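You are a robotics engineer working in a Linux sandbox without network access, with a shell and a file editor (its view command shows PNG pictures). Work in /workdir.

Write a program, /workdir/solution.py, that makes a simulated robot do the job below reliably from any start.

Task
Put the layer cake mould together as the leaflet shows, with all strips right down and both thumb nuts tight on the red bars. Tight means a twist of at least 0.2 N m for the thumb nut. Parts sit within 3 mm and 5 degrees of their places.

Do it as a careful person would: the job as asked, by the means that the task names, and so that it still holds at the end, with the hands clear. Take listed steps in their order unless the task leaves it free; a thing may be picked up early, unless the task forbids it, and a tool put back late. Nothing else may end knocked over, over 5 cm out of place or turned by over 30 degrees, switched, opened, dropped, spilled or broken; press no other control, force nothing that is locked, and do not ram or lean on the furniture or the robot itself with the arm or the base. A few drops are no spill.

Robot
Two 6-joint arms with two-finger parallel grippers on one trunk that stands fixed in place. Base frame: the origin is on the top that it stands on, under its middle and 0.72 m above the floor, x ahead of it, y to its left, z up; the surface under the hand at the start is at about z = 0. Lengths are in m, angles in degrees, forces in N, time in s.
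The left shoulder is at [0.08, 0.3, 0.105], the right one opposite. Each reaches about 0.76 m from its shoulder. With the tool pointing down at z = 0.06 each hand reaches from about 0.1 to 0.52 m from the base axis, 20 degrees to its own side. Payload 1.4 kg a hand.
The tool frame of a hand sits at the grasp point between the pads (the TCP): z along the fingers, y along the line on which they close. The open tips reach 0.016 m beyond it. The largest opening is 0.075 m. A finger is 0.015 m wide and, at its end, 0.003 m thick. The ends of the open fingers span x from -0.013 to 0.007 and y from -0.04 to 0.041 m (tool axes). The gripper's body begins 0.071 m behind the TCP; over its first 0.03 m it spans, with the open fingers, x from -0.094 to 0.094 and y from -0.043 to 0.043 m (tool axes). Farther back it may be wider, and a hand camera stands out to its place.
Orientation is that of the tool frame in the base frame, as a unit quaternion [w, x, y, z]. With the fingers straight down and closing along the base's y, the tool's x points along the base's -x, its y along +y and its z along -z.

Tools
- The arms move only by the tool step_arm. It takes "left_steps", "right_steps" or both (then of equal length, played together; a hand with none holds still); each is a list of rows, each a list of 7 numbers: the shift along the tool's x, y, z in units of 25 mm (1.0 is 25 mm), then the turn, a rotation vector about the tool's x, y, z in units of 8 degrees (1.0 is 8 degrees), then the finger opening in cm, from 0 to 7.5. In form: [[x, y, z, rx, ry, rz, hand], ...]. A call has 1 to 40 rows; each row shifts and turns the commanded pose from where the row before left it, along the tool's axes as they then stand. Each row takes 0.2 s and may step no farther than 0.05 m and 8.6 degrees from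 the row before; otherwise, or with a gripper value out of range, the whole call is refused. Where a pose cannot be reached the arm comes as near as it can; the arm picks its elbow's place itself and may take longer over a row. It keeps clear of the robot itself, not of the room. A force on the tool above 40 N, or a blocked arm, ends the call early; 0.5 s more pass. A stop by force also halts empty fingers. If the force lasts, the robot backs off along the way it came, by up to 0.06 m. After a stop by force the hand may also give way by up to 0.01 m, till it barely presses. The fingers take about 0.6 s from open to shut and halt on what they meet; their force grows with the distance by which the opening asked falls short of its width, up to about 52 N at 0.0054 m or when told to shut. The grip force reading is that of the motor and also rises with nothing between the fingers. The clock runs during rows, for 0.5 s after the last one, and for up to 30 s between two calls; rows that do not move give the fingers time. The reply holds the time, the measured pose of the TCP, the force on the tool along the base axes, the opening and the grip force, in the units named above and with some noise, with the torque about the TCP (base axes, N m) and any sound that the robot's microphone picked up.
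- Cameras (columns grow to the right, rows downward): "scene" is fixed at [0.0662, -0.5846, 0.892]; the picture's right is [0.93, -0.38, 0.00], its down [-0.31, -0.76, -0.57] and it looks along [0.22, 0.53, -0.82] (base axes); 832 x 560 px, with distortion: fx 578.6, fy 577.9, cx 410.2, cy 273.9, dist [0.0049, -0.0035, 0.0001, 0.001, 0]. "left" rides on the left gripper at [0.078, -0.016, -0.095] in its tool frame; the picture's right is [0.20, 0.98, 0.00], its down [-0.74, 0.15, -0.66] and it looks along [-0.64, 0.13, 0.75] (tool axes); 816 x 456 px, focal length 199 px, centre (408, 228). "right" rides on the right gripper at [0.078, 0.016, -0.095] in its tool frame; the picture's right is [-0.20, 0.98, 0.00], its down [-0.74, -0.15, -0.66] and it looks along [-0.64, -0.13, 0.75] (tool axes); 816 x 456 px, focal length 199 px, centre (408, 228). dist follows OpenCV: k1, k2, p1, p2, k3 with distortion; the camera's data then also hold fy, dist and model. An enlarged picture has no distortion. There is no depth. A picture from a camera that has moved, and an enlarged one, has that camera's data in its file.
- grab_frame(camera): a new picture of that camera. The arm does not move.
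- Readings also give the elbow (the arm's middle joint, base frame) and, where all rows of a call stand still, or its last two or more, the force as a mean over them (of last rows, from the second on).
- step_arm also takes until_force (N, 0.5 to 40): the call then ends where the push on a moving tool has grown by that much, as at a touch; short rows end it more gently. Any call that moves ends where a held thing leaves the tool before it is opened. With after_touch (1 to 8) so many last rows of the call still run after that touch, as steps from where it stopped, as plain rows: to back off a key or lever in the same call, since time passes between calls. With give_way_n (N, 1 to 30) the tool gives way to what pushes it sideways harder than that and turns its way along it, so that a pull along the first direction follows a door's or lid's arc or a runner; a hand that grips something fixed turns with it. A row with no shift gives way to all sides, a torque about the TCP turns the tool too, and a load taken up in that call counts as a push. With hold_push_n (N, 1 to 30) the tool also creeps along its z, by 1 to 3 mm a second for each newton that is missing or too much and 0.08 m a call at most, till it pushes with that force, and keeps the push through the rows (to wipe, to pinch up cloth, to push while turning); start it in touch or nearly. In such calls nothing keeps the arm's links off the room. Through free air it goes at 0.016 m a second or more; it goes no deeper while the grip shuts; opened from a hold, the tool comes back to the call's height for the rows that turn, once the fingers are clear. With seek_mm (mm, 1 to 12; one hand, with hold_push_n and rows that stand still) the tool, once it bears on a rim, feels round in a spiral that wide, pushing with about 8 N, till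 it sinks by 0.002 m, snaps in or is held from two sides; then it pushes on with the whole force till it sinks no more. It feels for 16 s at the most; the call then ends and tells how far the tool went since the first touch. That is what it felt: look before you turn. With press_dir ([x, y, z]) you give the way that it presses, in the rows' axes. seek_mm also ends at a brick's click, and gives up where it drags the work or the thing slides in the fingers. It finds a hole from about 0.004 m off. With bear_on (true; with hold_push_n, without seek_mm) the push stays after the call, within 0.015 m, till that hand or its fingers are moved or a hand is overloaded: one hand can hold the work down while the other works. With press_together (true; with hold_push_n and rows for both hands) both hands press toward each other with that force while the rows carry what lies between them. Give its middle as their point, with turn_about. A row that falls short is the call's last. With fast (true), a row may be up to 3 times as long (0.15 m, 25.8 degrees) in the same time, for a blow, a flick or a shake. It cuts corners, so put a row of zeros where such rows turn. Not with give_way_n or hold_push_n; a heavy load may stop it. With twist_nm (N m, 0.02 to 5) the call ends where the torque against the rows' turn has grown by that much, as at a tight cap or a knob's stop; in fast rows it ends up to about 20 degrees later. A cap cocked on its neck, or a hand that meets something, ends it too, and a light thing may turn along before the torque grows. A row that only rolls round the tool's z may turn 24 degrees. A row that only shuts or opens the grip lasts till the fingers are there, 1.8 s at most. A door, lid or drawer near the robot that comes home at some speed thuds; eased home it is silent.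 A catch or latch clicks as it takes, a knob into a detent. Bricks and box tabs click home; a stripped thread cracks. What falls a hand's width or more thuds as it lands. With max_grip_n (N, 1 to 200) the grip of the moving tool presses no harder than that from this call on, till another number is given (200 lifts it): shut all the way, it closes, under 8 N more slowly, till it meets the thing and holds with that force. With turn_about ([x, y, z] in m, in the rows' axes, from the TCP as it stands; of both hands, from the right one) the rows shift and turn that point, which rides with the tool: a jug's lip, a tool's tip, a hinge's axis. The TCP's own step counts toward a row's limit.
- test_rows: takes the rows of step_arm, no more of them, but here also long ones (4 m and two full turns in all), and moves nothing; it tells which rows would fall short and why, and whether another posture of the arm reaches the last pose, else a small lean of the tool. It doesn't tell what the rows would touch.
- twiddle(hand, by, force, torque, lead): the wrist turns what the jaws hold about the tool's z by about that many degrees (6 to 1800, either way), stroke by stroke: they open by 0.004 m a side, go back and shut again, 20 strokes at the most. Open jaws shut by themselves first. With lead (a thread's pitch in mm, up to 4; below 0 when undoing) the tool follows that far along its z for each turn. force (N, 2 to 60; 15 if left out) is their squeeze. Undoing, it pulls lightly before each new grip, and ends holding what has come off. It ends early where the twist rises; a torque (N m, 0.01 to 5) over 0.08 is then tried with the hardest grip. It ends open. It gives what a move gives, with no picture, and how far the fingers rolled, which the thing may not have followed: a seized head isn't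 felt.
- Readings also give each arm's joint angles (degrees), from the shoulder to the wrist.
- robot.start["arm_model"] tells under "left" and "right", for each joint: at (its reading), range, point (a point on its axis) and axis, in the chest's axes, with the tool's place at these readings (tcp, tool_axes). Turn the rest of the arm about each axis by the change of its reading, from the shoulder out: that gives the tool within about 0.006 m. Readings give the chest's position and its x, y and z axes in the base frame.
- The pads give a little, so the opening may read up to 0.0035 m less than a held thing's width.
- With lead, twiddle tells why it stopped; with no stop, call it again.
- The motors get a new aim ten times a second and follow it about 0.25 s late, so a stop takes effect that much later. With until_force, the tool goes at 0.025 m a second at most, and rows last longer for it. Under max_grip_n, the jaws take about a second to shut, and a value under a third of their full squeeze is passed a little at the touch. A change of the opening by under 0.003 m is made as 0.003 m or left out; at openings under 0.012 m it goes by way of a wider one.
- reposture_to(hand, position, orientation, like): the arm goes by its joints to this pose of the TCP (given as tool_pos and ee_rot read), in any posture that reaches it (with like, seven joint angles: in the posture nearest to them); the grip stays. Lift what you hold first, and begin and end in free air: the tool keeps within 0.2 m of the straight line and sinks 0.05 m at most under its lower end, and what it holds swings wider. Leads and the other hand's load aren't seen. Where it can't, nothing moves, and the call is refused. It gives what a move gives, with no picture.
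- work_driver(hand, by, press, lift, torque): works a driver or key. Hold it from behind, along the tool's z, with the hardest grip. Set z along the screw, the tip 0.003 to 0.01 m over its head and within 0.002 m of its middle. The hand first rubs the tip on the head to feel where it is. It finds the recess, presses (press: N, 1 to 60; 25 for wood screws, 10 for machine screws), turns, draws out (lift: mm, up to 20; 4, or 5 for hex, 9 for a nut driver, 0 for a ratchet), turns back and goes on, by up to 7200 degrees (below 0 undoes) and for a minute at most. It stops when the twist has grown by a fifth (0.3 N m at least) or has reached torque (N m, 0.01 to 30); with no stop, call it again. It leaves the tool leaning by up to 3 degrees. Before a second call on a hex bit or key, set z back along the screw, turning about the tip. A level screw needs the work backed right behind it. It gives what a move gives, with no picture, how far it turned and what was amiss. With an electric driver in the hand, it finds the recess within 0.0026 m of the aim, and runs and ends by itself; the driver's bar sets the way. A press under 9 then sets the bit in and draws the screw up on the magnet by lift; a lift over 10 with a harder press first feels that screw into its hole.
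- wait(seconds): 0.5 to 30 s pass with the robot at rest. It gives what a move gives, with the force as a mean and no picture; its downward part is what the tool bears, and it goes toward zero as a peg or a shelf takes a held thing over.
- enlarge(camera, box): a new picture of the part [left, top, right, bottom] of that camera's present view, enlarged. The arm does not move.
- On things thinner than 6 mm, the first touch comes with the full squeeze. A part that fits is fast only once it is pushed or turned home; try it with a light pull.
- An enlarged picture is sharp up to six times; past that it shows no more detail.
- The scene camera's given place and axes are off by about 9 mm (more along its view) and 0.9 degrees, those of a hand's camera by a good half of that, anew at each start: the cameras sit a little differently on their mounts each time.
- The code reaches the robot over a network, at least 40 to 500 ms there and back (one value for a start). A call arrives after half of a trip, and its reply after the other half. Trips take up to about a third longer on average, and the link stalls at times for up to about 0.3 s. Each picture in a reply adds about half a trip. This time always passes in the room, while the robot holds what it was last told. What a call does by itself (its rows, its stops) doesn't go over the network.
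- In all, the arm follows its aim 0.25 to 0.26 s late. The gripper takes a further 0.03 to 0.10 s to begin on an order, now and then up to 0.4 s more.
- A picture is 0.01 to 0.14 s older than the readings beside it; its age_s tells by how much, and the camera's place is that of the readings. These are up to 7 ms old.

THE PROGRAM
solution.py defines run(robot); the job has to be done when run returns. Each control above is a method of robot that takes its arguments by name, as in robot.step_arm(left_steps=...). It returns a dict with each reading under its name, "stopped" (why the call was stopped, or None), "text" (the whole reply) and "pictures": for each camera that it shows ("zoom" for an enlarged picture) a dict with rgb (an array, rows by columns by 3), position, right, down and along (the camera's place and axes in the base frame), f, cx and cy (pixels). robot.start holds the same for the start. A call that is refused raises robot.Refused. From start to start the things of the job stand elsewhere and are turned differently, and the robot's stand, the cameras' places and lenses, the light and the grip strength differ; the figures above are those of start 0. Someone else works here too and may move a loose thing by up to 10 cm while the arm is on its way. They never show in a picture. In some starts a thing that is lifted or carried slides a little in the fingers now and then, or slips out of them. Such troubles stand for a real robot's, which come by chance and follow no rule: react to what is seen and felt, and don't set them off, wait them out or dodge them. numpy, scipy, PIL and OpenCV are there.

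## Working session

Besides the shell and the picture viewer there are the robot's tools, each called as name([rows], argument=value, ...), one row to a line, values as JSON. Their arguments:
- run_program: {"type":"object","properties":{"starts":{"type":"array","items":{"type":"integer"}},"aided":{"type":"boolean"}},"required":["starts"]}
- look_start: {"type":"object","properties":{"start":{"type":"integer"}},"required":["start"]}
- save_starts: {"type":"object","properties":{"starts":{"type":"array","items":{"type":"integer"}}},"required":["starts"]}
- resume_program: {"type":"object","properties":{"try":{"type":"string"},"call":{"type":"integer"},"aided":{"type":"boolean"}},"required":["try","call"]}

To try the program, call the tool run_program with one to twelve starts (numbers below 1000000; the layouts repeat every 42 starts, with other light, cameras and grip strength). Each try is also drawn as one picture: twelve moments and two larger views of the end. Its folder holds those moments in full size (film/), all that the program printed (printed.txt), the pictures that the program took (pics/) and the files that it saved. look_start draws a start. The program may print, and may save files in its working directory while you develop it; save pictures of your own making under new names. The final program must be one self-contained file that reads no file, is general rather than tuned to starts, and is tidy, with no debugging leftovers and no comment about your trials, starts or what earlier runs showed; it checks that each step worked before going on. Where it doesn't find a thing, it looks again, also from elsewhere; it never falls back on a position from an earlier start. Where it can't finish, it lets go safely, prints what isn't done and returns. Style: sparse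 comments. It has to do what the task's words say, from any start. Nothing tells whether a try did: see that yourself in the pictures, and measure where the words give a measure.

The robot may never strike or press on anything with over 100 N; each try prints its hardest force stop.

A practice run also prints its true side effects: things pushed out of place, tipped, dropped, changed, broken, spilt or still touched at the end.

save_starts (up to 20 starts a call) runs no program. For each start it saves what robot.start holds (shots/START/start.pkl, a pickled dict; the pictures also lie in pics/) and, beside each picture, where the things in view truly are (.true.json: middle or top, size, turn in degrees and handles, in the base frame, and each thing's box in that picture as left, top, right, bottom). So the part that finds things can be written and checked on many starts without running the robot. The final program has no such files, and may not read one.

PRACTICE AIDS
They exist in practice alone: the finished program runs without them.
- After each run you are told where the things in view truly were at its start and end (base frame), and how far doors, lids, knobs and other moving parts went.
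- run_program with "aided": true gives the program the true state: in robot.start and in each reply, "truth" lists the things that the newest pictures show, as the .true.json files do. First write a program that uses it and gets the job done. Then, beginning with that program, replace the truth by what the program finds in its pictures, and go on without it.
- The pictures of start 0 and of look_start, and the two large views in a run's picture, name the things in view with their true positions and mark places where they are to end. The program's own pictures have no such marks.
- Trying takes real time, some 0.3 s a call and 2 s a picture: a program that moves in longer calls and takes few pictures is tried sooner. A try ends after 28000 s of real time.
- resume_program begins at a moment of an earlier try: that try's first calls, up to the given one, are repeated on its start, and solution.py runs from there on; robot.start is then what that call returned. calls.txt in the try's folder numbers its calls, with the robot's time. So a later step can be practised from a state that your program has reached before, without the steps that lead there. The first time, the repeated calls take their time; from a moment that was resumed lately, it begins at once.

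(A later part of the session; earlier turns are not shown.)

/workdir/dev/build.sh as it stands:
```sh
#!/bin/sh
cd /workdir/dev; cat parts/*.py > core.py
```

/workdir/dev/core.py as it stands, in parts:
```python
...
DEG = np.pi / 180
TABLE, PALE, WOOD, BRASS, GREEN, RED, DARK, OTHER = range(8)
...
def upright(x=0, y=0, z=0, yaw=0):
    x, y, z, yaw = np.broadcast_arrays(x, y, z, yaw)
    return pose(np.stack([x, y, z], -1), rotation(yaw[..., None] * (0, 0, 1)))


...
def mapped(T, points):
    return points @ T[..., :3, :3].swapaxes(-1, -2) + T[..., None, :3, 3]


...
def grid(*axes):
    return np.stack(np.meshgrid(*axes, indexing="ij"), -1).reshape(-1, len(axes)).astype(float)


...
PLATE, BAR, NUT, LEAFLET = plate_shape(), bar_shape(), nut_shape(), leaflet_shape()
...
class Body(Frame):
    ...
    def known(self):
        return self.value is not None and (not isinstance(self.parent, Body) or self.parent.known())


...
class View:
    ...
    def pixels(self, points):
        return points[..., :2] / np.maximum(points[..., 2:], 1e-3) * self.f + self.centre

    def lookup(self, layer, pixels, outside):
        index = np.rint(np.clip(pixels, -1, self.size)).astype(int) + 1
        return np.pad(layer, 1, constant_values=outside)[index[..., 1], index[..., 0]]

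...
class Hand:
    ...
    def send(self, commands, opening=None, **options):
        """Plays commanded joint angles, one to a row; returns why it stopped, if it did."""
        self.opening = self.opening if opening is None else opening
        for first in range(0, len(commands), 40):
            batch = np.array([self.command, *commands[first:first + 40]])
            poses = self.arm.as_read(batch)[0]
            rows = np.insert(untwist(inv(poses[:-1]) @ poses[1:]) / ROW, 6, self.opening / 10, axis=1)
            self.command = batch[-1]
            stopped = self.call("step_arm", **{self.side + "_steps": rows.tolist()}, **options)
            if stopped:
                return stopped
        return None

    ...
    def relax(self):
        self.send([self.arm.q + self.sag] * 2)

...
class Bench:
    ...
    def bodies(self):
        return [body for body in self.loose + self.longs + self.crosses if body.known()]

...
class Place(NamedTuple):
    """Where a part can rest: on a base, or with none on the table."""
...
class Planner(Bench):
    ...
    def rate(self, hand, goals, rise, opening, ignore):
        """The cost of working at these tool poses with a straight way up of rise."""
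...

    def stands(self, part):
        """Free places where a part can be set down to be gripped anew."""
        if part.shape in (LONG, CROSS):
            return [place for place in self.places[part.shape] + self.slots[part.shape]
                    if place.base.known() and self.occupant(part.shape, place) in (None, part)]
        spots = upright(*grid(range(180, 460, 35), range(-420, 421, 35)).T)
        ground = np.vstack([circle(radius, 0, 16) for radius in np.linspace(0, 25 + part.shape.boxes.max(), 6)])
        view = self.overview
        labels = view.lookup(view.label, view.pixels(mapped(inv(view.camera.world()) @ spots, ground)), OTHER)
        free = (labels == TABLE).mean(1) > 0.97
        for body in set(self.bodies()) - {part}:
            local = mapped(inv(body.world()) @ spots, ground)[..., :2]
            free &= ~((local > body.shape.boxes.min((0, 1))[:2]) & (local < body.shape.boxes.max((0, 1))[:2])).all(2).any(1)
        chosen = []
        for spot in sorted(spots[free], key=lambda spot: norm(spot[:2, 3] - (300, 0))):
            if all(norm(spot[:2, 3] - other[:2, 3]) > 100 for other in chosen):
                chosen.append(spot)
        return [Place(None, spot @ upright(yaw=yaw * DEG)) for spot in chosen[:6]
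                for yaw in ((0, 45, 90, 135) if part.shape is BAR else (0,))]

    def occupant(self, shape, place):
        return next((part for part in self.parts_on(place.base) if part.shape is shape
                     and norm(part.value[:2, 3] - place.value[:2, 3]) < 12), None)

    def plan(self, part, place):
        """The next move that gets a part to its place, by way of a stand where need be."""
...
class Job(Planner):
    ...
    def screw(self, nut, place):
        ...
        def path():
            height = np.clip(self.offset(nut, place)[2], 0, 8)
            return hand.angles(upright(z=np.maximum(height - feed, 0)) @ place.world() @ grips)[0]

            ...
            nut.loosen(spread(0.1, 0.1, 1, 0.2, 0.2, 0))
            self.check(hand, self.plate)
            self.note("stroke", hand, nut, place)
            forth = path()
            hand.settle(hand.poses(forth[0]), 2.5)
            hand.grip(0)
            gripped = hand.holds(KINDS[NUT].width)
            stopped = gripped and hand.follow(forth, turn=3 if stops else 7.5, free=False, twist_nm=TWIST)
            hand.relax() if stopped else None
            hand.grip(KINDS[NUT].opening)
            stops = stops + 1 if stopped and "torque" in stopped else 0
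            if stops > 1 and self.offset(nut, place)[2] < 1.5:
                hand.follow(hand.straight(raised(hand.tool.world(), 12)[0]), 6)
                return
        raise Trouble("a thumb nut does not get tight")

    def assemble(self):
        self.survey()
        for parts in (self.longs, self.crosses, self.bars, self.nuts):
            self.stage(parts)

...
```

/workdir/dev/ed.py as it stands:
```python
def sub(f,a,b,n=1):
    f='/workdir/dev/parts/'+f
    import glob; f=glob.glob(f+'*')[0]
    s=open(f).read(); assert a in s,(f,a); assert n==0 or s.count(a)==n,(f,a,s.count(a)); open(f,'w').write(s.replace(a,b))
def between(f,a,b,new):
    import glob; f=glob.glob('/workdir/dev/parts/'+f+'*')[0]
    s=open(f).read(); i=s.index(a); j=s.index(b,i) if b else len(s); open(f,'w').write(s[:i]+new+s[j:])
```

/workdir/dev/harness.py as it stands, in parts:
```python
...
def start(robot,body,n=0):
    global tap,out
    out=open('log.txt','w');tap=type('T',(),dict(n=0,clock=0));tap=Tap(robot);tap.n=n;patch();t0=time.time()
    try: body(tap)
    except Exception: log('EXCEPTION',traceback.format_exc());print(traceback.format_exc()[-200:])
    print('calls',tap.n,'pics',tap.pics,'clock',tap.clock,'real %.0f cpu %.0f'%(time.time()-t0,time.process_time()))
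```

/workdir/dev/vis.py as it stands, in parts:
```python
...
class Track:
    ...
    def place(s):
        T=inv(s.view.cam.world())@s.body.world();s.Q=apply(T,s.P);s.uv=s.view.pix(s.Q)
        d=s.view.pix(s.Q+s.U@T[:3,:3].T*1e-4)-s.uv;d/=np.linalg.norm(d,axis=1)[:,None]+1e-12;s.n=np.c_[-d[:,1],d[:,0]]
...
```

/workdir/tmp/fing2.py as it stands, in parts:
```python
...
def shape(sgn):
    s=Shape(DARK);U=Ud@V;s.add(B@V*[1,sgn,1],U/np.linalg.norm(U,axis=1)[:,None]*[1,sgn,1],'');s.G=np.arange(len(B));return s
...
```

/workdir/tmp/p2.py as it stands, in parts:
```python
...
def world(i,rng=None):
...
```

```bash
cd /workdir/tmp; cat > p3.py <<'E'
from p2 import *
B=world(5)
for b in B.loose: print(b.shape.name,b.world()[:3,3],np.arctan2(b.world()[1,0],b.world()[0,0])/DEG)
for parts in (B.longs,B.crosses):
    for p,pl in zip(parts,B.places[parts[0].shape]): p.parent,p.value=pl
k=KINDS[BAR]
for h in B.hands:
    for p in B.bars:
        c=B.rate(h,p.world()@k.turns[:,None]@k.grips,k.rise,k.opening,[p]);print(h.side,'pick',c.min(0).reshape(3,-1)[1])
    for pl in B.places[BAR]:
        c=B.rate(h,pl.world()@k.turns[:,None]@k.grips,k.hover,k.opening,[p,B.plate]);print(h.side,'place',pl.world()[:3,3],c.min(0).reshape(3,-1)[1])
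print(len(B.stands(B.bars[0])))
E
python p3.py
```

```text
base plate [181.  94.   0.] -177.0
long strip holder [307. 360.   0.] -117.0
cross strip holder [ 187. -130.    0.] -75.0
clamp bar [ 402. -262.    0.] 75.0
clamp bar [ 447. -102.    0.] 13.000000000000002
thumb nut [414.  32.   0.] -125.00000000000001
thumb nut [502. 325.   0.] 27.0
leaflet [585.63  33.95   0.  ] 3.0
left pick [inf inf inf inf inf inf inf inf inf inf inf inf inf inf inf]
left pick [ inf  inf  inf  inf  inf  inf  inf  inf  inf  inf  inf 2.39 1.78 1.54 1.41]
left place [268.88  98.61  47.  ] [0.24 0.24 0.23 0.23 0.23 0.23 0.23 0.23 0.23 0.56 1.56  inf  inf  inf  inf]
left place [93.12 89.39 47.  ] [0.59 0.58 0.62 0.73 0.92 1.18 1.55 1.97  inf  inf  inf  inf  inf  inf  inf]
right pick [0.64 0.56 0.5  0.47 0.44 0.41 0.39 0.37 0.35 0.33 0.33 0.35 0.38 0.41 0.45]
right pick [0.64 0.56 0.5  0.47 0.44 0.43 0.49 0.87  inf  inf  inf  inf  inf  inf  inf]
right place [268.88  98.61  47.  ] [0.26 0.26 0.26 0.27 0.37 0.94  inf  inf  inf  inf  inf  inf  inf  inf  inf]
right place [93.12 89.39 47.  ] [inf inf inf inf inf inf inf inf inf inf inf inf inf inf inf]
4
```

View /workdir/shots/5/pics/000_scene.png

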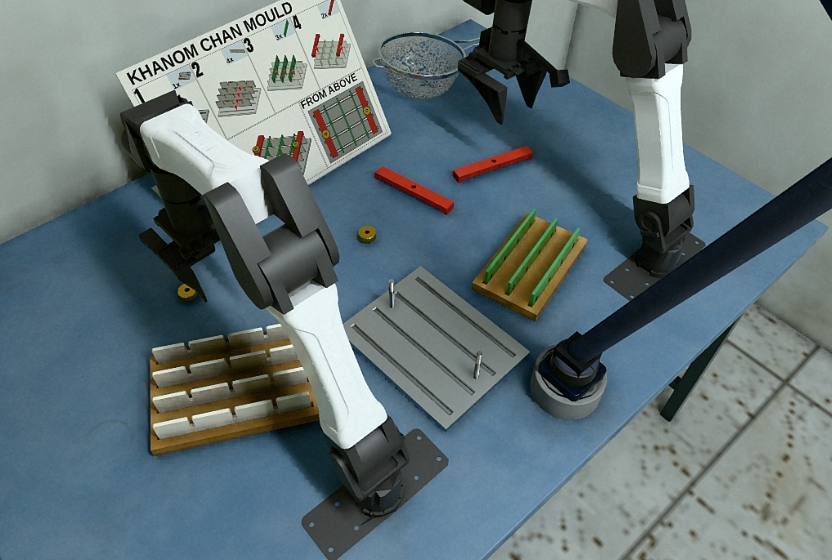

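```bash
cd /workdir/dev; cat > /tmp/e.py <<'E'
from ed import *
between('g','    def stands(self, part):','    def occupant(','''    def stands(self, part):
        """Free places where a part can be set down to be gripped anew."""
        places = self.places[part.shape] * (part.shape is not NUT) + self.slots.get(part.shape, [])
        places = [place for place in places
                  if place.base.known() and self.occupant(part.shape, place) in (None, part)]
        return places if part.shape in self.slots else places + self.clearings(part)

    def clearings(self, part):
        """Places on the bare table with room for the part and the fingers."""
        x, y, yaw = grid(range(160, 460, 30), range(-420, 421, 30), (0, 45, 90, 135)[:1 + 3 * (part.shape is BAR)]).T
        spots, view = upright(x, y, 0, yaw * DEG), self.overview
        ground = grid(*np.linspace(-1, 1, 15) * (part.shape.boxes.max((0, 1))[:2, None] + 25), 0)
        labels = view.lookup(view.label, view.pixels(mapped(inv(view.camera.world()) @ spots, ground)), OTHER)
        free = (labels == TABLE).mean(1) > 0.97
        for body in set(self.bodies()) - {part}:
            local = mapped(inv(body.world()) @ spots, ground)[..., :2]
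            low, high = body.shape.boxes.min((0, 1))[:2], body.shape.boxes.max((0, 1))[:2]
            free &= ~((local > low - 5) & (local < high + 5)).all(2).any(1)
        chosen = []
        for spot in sorted(spots[free], key=lambda spot: norm(spot[:2, 3] - (280, 0))):
            if all(norm(spot[:2, 3] - other[:2, 3]) > 80 or spot[0, 0] != other[0, 0] for other in chosen):
                chosen.append(spot)
        return [Place(None, spot) for spot in chosen[:16]]

''')
sub('h','''            hand.relax() if stopped else None
''','''            if stopped:
                hand.relax()
''')
E
python /tmp/e.py 2>&1 || PYTHONPATH=/workdir/dev python /tmp/e.py; ./build.sh; cd ../tmp; python p2.py '[5]'
cat > /workdir/solution.py <<'E'
import sys; sys.path.insert(0,'/workdir/dev')
import harness as H
from core import *
def body(robot):
    Job.screw=lambda *a:None
    Job(robot).assemble()
def run(robot): H.start(robot,body)
E
```

```text
Traceback (most recent call last):
  File "/tmp/e.py", line 1, in <module>
    from ed import *
ModuleNotFoundError: No module named 'ed'
 5 || 0.5l0 0.4l0 0.4l0 0.3l0|| 1.1l5 1.0r5 0.9r10|| 6.3r5> 2.2l10 1.6r15|| 1.1l0(l 20 15) 0.6l0(l 24 0) 28
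```

run_program(starts=[1,4], aided=true)

```text
start 1: the program ran to its end; ended at 68 s after 65 calls; force stops 0; side effects: none; picture: runs/024_start1/film.png
truly, at the start (base frame, m): mould base plate middle [0.31, -0.134, 0.039], turned -8.0 degrees; long mould strip middle [0.288, 0.138, 0.031], turned -96.0 degrees; long mould strip middle [0.328, 0.134, 0.031], turned -96.0 degrees; long mould strip middle [0.368, 0.13, 0.031], turned -96.0 degrees; long mould strip middle [0.408, 0.126, 0.031], turned -96.0 degrees; cross mould strip middle [0.198, -0.384, 0.029], turned -113.0 degrees; cross mould strip middle [0.235, -0.4, 0.029], turned -113.0 degrees; cross mould strip middle [0.271, -0.416, 0.029], turned -113.0 degrees; clamp bar middle [0.398, -0.345, 0.008], turned -102.0 degrees; clamp bar middle [0.492, -0.415, 0.008], turned -85.0 degrees; thumb nut middle [0.509, -0.077, 0.008], turned 79.0 degrees; thumb nut middle [0.604, 0.133, 0.008], turned 49.0 degrees; cross strip holder middle [0.235, -0.4, 0.011], turned -113.0 degrees; long strip holder middle [0.348, 0.132, 0.011], turned -96.0 degrees
truly, at the end (base frame, m): mould base plate middle [0.31, -0.134, 0.039], turned -8.0 degrees; long mould strip middle [0.288, 0.138, 0.031], turned -96.0 degrees; long mould strip middle [0.328, 0.134, 0.031], turned -96.0 degrees; long mould strip middle [0.368, 0.13, 0.031], turned -96.0 degrees; long mould strip middle [0.408, 0.126, 0.031], turned -96.0 degrees; cross mould strip middle [0.198, -0.384, 0.029], turned -113.0 degrees; cross mould strip middle [0.235, -0.4, 0.029], turned -113.0 degrees; cross mould strip middle [0.271, -0.416, 0.029], turned -113.0 degrees; clamp bar middle [0.398, -0.345, 0.008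], turned -102.0 degrees; clamp bar middle [0.492, -0.415, 0.008], turned -85.0 degrees; thumb nut middle [0.509, -0.077, 0.008], turned 79.0 degrees; thumb nut middle [0.604, 0.133, 0.008], turned 49.0 degrees; long strip holder middle [0.348, 0.132, 0.011], turned -96.0 degrees; leaflet middle [0.655, -0.137, 0.133], turned -92.0 degrees
[40] Once more, as the work has moved
[44] Once more, as the work has moved
[48] Once more, as the work has moved
[52] Once more, as the work has moved
[55] Once more, as the work has moved
[58] Once more, as the work has moved
[62] Once more, as the work has moved
[65] Once more, as the work has moved
", line 64, in g
    r=f(self,*a,**k)
  File "/workdir/dev/core.py", line 1395, in install
    raise Trouble(f"a {part.shape.name} is not in its place")
core.Trouble: a long strip is not in its place

calls 65 pics 21 clock 67.5 real 72 cpu 23

start 4: the program ran to its end; ended at 355 s after 249 calls; force stops 1, the hardest at 140 N; side effects: none; picture: runs/024_start4/film.png
truly, at the start (base frame, m): mould base plate middle [0.242, -0.046, 0.039], turned 10.0 degrees; long mould strip middle [0.243, 0.264, 0.031], turned -84.0 degrees; long mould strip middle [0.283, 0.268, 0.031], turned -84.0 degrees; long mould strip middle [0.322, 0.272, 0.031], turned -84.0 degrees; long mould strip middle [0.362, 0.276, 0.031], turned -84.0 degrees; cross mould strip middle [0.237, -0.35, 0.029], turned -78.0 degrees; cross mould strip middle [0.276, -0.341, 0.029], turned -78.0 degrees; cross mould strip middle [0.315, -0.333, 0.029], turned -78.0 degrees; clamp bar middle [0.394, -0.304, 0.008], turned -91.0 degrees; clamp bar middle [0.456, -0.298, 0.008], turned 72.0 degrees; thumb nut middle [0.5, 0.038, 0.008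], turned -10.0 degrees; thumb nut middle [0.434, 0.266, 0.008], turned -130.0 degrees; long strip holder middle [0.302, 0.27, 0.011], turned -84.0 degrees; cross strip holder middle [0.276, -0.341, 0.011], turned -78.0 degrees; sieve middle [0.67, -0.49, 0.046], turned -100.0 degrees; leaflet middle [0.664, -0.055, 0.133], turned -93.0 degrees
truly, at the end (base frame, m): mould base plate middle [0.242, -0.046, 0.039], turned 10.0 degrees; long mould strip middle [0.243, 0.264, 0.031], turned -84.0 degrees; long mould strip middle [0.283, 0.268, 0.031], turned -84.0 degrees; long mould strip middle [0.32, 0.272, 0.031], turned -84.0 degrees; long mould strip middle [0.254, -0.113, 0.031], turned -169.0 degrees; cross mould strip middle [0.237, -0.35, 0.029], turned -78.0 degrees; cross mould strip middle [0.276, -0.341, 0.029], turned -78.0 degrees; cross mould strip middle [0.315, -0.333, 0.029], turned -78.0 degrees; clamp bar middle [0.394, -0.304, 0.008], turned -91.0 degrees; clamp bar middle [0.456, -0.298, 0.008], turned 72.0 degrees; thumb nut middle [0.434, 0.266, 0.008], turned -130.0 degrees; long strip holder middle [0.302, 0.27, 0.011], turned -84.0 degrees; cross strip holder middle [0.276, -0.341, 0.011], turned -78.0 degrees
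[207] Once more, as the left arm was stopped: stopped in row 4 (left hand): the force on the tool passed its limit at 140 N (the readings are from after the stop); the commanded pose is now the measured one
[213] Once more, as the long strip is not where it was
[219] Once more, as the long strip is not where it was
[225] Once more, as the long strip is not where it was
[231] Once more, as the long strip is not where it was
[237] Once more, as the long strip is not where it was
[243] Once more, as the long strip is not where it was
[249] Once more, as the long strip is not where it was
", line 64, in g
    r=f(self,*a,**k)
  File "/workdir/dev/core.py", line 1395, in install
    raise Trouble(f"a {part.shape.name} is not in its place")
core.Trouble: a long strip is not in its place

calls 249 pics 66 clock 354.8 real 370 cpu 48
```

```bash
cd /workdir/runs; cut -c1-220 024_start1/log.txt | grep -v "^\[.*  confirm" | head -90
```

```text
[   1    1.2]   follow left miss [-0.1   0.06  0.28 -0.18 -0.03 -0.05] [-0.34 -0.53 -1.49 -0.02 -0.16  0.04] F [ 5.3 -0.6  3. ] gap 75.0
[   2    2.4]   swing left [-30. -25. 113.  75.  90.   0.] miss [ 0.19  0.03 -0.19  0.17 -0.49 -0.  ] sag [-0.03  0.02  0.09 -0.06 -0.01 -0.02]
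[   3    3.3]   follow left miss [-0.04  0.37 -0.13 -0.03 -0.07  0.19] [ 0.76  0.22 -0.66 -0.05 -0.21  0.23] F [ 0.9  0.9 -1. ] gap 75.0
[   4    4.1]   follow right miss [-0.05  0.02 -0.16  0.21 -0.04  0.01] [-0.23 -0.18  0.6   0.08 -0.01 -0.06] F [-1.5  1.8 -3.1] gap 75.0
[   5    5.2]   swing right [-30. -25. 113.  75.  90.   0.] miss [ 0.    0.12 -0.07 -0.    0.4   0.1 ] sag [-0.01  0.01 -0.05  0.06 -0.01  0.  ]
[   6    6.0]   follow right miss [-0.12  0.18 -0.22  0.11 -0.08 -0.4 ] [ 0.51  0.45  0.32  0.05 -0.08  0.29] F [-1.5  1.2 -0.6] gap 75.0
[   7    6.0]   CONFIRM-NOT scene long strip holder blur 5.4 sup 0.36 chi 4 moved [ 0. -0.  0.  0.  0. -0.] l0.19/184 l0.30/262 l0.15/262 l0.50/262 l0.49/262
[   9    6.0] fingers left True [-0.89  1.87  2.88  0.04  0.14 -0.06]
[  10   12.0]   swing left [ 60.   0.  72.  78.  90. -50.] miss [ 0.1  -0.07 -0.38  0.5   0.9   0.  ] sag [-0.04  0.13  0.05 -0.06 -0.03  0.04]
[  11   12.7]   follow left miss [ 0.03 -0.34 -0.    0.12  0.29  0.11] [-0.82 -0.02  2.32  0.34 -0.07  0.08] F [-0.7  0.5 -3.6] gap 75.0
[  13   15.6]   swing left [60.  0. 72. 78. 90. 50.] miss [ 0.02 -0.3   0.03  0.04 -0.21  0.2 ] sag [-0.03  0.03  0.05 -0.03  0.06  0.07]
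[  14   16.4]   follow left miss [-0.09  0.1   0.03  0.03 -0.1  -0.  ] [ 0.04 -0.29 -0.7   0.09 -0.15  0.07] F [ 0.5  0.5 -3. ] gap 75.0
[  16   19.2]   swing left [ 45. -20.  92.  78.  90.   0.] miss [-0.08 -0.11  0.19 -0.1   0.09 -0.2 ] sag [-0.06  0.06  0.05 -0.02  0.03  0.07]
[  17   20.0]   follow left miss [ 0.12  0.28 -0.19 -0.07 -0.12 -0.1 ] [ 1.19  0.71 -0.6  -0.18 -0.02 -0.2 ] F [ 1.3 -1.5  2.1] gap 75.0
[  19   22.5]   swing left [ 45.  20.  52.  78.  90. 100.] miss [-0.47  0.23 -0.6   0.28 -0.31  0.  ] sag [-0.02  0.14 -0.   -0.04 -0.01  0.04]
[  20   23.3]   follow left miss [ 0.1  -0.17  0.01  0.19  0.3  -0.1 ] [ 0.18 -0.73  1.15 -0.02  0.25 -0.19] F [-0.9  0.   0. ] gap 75.0
[  23   23.3] fingers right True [-4.32 -0.61  6.56  0.21  0.02 -0.44]
[  24   26.6]   swing left [-30. -25. 113.  75.  90.   0.] miss [ 0.04 -0.18  0.24  0.31 -0.93  0.01] sag [ 0.01  0.09 -0.    0.02  0.08  0.01]
[  25   27.4]   follow left miss [-0.1   0.32 -0.27  0.2  -0.3  -0.1 ] [ 0.39  0.48  0.18 -0.26 -0.26 -0.  ] F [1.1 1.3 2.1] gap 75.0
[  26   29.0]   swing right [ 45. -20. 104.  78.  90. -50.] miss [ 0.29 -0.46  0.02  0.17  0.51  0.09] sag [-0.05  0.06 -0.11  0.1  -0.04 -0.12]
[  27   29.8]   follow right miss [-0.02 -0.02  0.1  -0.17  0.02  0.  ] [ 0.07  0.31 -0.38 -0.09  0.04 -0.02] F [ 1.  -1.  -2.7] gap 75.0
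[  29   32.7]   swing right [ 15. -20.  92.  78.  90. 100.] miss [ 0.07  0.43 -0.07  0.1   0.02  0.3 ] sag [-0.06  0.05 -0.08  0.04 -0.03 -0.12]
[  30   33.5]   follow right miss [ 0.05 -0.07  0.13  0.11  0.13  0.  ] [ 0.32  1.   -0.34 -0.15  0.14  0.04] F [ 0.1 -0.5 -0.4] gap 75.0
[  32   36.5]   swing right [  30.   20.   52.   78.   90. -100.] miss [-0.08 -0.08  0.11 -0.1  -0.41 -0.  ] sag [-0.04  0.03 -0.04  0.08  0.01 -0.12]
[  33   37.3]   follow right miss [ 0.06 -0.02  0.02 -0.07  0.12  0.11] [ 0.07  0.21  0.15 -0.05 -0.1  -0.05] F [4.1 2.4 4. ] gap 75.0
[  35   40.2]   swing right [60.  0. 84. 78. 90.  0.] miss [ 0.02  0.33 -0.3  -0.03  0.59  0.2 ] sag [-0.02  0.03 -0.04  0.06  0.05 -0.08]
[  36   40.9]   follow right miss [-0.03 -0.38  0.21  0.09  0.12 -0.  ] [-1.4   0.44  1.17 -0.13  0.08 -0.02] F [-1.7 -3.7 -4.6] gap 75.0
[  37   40.9] at base plate [ 304.91 -135.61    0.52] yaw -8.2 truth ([0.31, -0.134, 0.039], -8.0)
[  37   40.9] at long strip holder [346.41 130.43   0.14] yaw 83.5 truth ([0.348, 0.132, 0.011], -96.0)
[  37   40.9] at cross strip holder [ 225.72 -400.72   -0.25] yaw 65.9 truth ([0.235, -0.4, 0.011], -113.0)
[  37   40.9] at clamp bar [ 485.09 -419.16   -0.03] yaw -85.1 truth ([0.492, -0.415, 0.008], -85.0)
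[  37   40.9] at clamp bar [ 390.74 -348.12    0.03] yaw 76.8 truth ([0.398, -0.345, 0.008], -102.0)
[  37   40.9] at thumb nut [505.67 -79.96  -0.08] yaw -58.1 truth ([0.509, -0.077, 0.008], 79.0)
[  37   40.9] at thumb nut [606.54 131.05  -0.3 ] yaw -69.5 truth ([0.604, 0.133, 0.008], 49.0)
[  37   40.9] at leaflet [ 547.24 -133.54    0.  ] yaw -3.8 truth None
[  37   40.9] left offsets [ 0.96 -0.17  0.45 -0.89  0.15  1.35  0.    0.38  0.06  0.1   0.    0.  ] base [-3.51  1.44 -0.65 -0.36 -0.75 -0.01] mount [-0.86  2.25  2.85  0.07  0.06 -0.09]
[  37   40.9] right offsets [-0.91 -0.82  0.85  1.68 -0.74 -0.96  0.    0.32  0.08  0.39 -0.    0.  ] base [ 3.65  1.01 -2.42 -0.64 -0.94  0.  ] mount [-4.18 -0.54  6.53  0.1   0.16 -0.53]
[  37   40.9] SNAPSHOT install
[  37   40.9] plan long strip 1.55 right lean 15 [-31.85   0.    43.43] to base plate [  0.  -67.5   9. ]
[  38   47.1]   swing right [ 54.68  39.41  50.    78.    72.88 -42.8 ] miss [-0.02 -0.04  0.14  0.31 -0.12  0.1 ] sag [-0.03 -0.09  0.03  0.08  0.08 -0.09]
[  39   47.9]   follow right miss [ 0.04 -0.12  0.19 -0.19 -0.04 -0.09] [ 0.38 -0.13 -0.07 -0.03  0.1   0.16] F [-0.4  0.9  1.5] gap 75.0
[  40   47.9] PRINT Once more, as the work has moved
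[  40   47.9] SNAPSHOT recover
[  40   47.9] plan long strip 1.57 right lean 15 [-31.85   0.    43.43] to base plate [  0.  -67.5   9. ]
[  41   50.0]   follow right miss [ 0.12  0.19 -0.68  0.2   0.16  0.26] [ 1.76  0.29  1.08 -0.27  0.08 -0.05] F [-4.5 -5.1 -3.3] gap 20.2
[  42   50.8]   swing right [ 54.55  39.2   50.    78.    72.76 -42.64] miss [-0.04 -0.37  0.48 -0.34 -0.04 -0.04] sag [ 0.01 -0.07 -0.12  0.08  0.12 -0.04]
[  43   51.6]   follow right miss [-0.05 -0.39  0.42 -0.38 -0.04 -0.04] [ 0.33  0.2   1.12 -0.22  0.28  0.1 ] F [4.  6.8 2.1] gap 20.2
[  44   51.6] PRINT Once more, as the work has moved
[  44   51.6] SNAPSHOT recover
[  44   51.6] plan long strip 1.58 right lean 15 [-31.85   0.    43.43] to base plate [  0.  -67.5   9. ]
[  45   53.0]   follow right miss [ 0.07  0.29 -0.31  0.17  0.13  0.22] [ 0.06  0.05 -0.92  0.03 -0.2  -0.2 ] F [-6.7 -8.9 -5.2] gap 20.2
[  46   53.8]   swing right [ 54.48  39.14  50.    78.    72.67 -42.72] miss [-0.1  -0.12  0.01  0.08 -0.04 -0.12] sag [ 0.02 -0.1  -0.09  0.02  0.14  0.02]
[  47   54.6]   follow right miss [ 0.02  0.28 -0.88  0.29  0.05 -0.02] [ 1.7   1.06  1.36 -0.23  0.16  0.12] F [-1.2  0.4 -0.4] gap 20.2
[  48   54.6] PRINT Once more, as the work has moved
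[  48   54.6] SNAPSHOT recover
[  48   54.6] plan long strip 1.59 right lean 15 [-31.85   0.    43.43] to base plate [  0.  -67.5   9. ]
[  49   56.1]   follow right miss [ 0.03  0.28 -0.37  0.25 -0.    0.07] [ 0.17 -0.03 -0.53  0.11 -0.11 -0.09] F [-4.4 -6.7 -3.5] gap 20.2
[  50   56.9]   swing right [ 54.41  39.15  50.    78.    72.54 -42.92] miss [-0.05 -0.16  0.22 -0.17 -0.07 -0.01] sag [ 0.04  0.07 -0.47  0.18  0.16  0.04]
[  51   57.7]   follow right miss [-0.01 -0.07 -0.03  0.08 -0.05 -0.12] [ 0.1  -0.22  0.61  0.02  0.05  0.12] F [5.8 6.9 4.3] gap 20.2
[  52   57.7] PRINT Once more, as the work has moved
[  52   57.7] SNAPSHOT recover
[  52   57.7] plan long strip 1.59 right lean 15 [-31.85   0.    43.43] to base plate [  0.  -67.5   9. ]
[  53   59.2]   swing right [ 54.43  39.15  50.    78.    72.53 -42.9 ] miss [ 0.01  0.05 -0.18  0.03 -0.07 -0.1 ] sag [ 0.03  0.05 -0.47  0.21  0.14  0.  ]
[  54   60.0]   follow right miss [ 0.    0.07  0.4  -0.12 -0.06 -0.11] [-1.13 -0.37 -2.05  0.28 -0.19 -0.  ] F [3.  4.4 1.4] gap 20.2
[  55   60.0] PRINT Once more, as the work has moved
[  55   60.0] SNAPSHOT recover
[  55   60.0] plan long strip 1.59 right lean 15 [-31.85   0.    43.43] to base plate [  0.  -67.5   9. ]
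[  56   61.6]   swing right [ 54.46  39.14  50.    78.    72.52 -42.89] miss [0.04 0.02 0.21 0.03 0.12 0.21] sag [ 0.03  0.07 -0.35  0.17  0.12 -0.03]
[  57   62.3]   follow right miss [ 0.06 -0.01 -0.71  0.32 -0.08  0.01] [ 2.17 -0.15  2.63 -0.18  0.33  0.17] F [-3.4 -4.5 -2.9] gap 20.2
[  58   62.3] PRINT Once more, as the work has moved
[  58   62.3] SNAPSHOT recover
[  58   62.3] plan long strip 1.59 right lean 15 [-31.85   0.    43.43] to base plate [  0.  -67.5   9. ]
[  59   63.7]   follow right miss [ 0.18  0.55 -0.44  0.53  0.09  0.1 ] [-0.46 -1.1  -2.34  0.41 -0.51 -0.13] F [-5.7 -6.6 -3.6] gap 20.2
[  60   64.5]   swing right [ 54.44  39.15  50.    78.    72.63 -42.71] miss [-0.04 -0.12  0.41 -0.31  0.02 -0.11] sag [ 0.11  0.24 -0.7   0.43  0.12  0.  ]
[  61   65.3]   follow right miss [-0.05 -0.15  0.47 -0.35 -0.37 -0.12] [ 0.13 -0.34 -0.92  0.23  0.28  0.08] F [ 0.5 -0.1  0.2] gap 20.2
[  62   65.3] PRINT Once more, as the work has moved
[  62   65.3] SNAPSHOT recover
[  62   65.3] plan long strip 1.60 right lean 15 [-31.85   0.    43.43] to base plate [  0.  -67.5   9. ]
[  63   66.7]   swing right [ 54.53  39.14  50.    78.    72.5  -42.96] miss [ 0.16 -0.13  0.31 -0.41 -0.11  0.14] sag [ 0.09  0.19 -0.56  0.32  0.01 -0.03]
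[  64   67.5]   follow right miss [-0.18 -0.1   0.41 -0.53 -0.09  0.03] [-0.44  1.54 -0.74 -0.13  0.23 -0.14] F [-0.7 -1.1 -1.9] gap 20.2
[  65   67.5] PRINT Once more, as the work has moved
[  65   67.5] SNAPSHOT recover
[  65   67.5] EXCEPTION Traceback (most recent call last):
  File "/workdir/dev/harness.py", line 106, in start
    try: body(tap)
         ~~~~^^^^^
  File "solution.py", line 6, in body
    Job(robot).assemble()
    ~~~~~~~~~~~~~~~~~~~^^
  File "/workdir/dev/core.py", line 1442, in assemble
```

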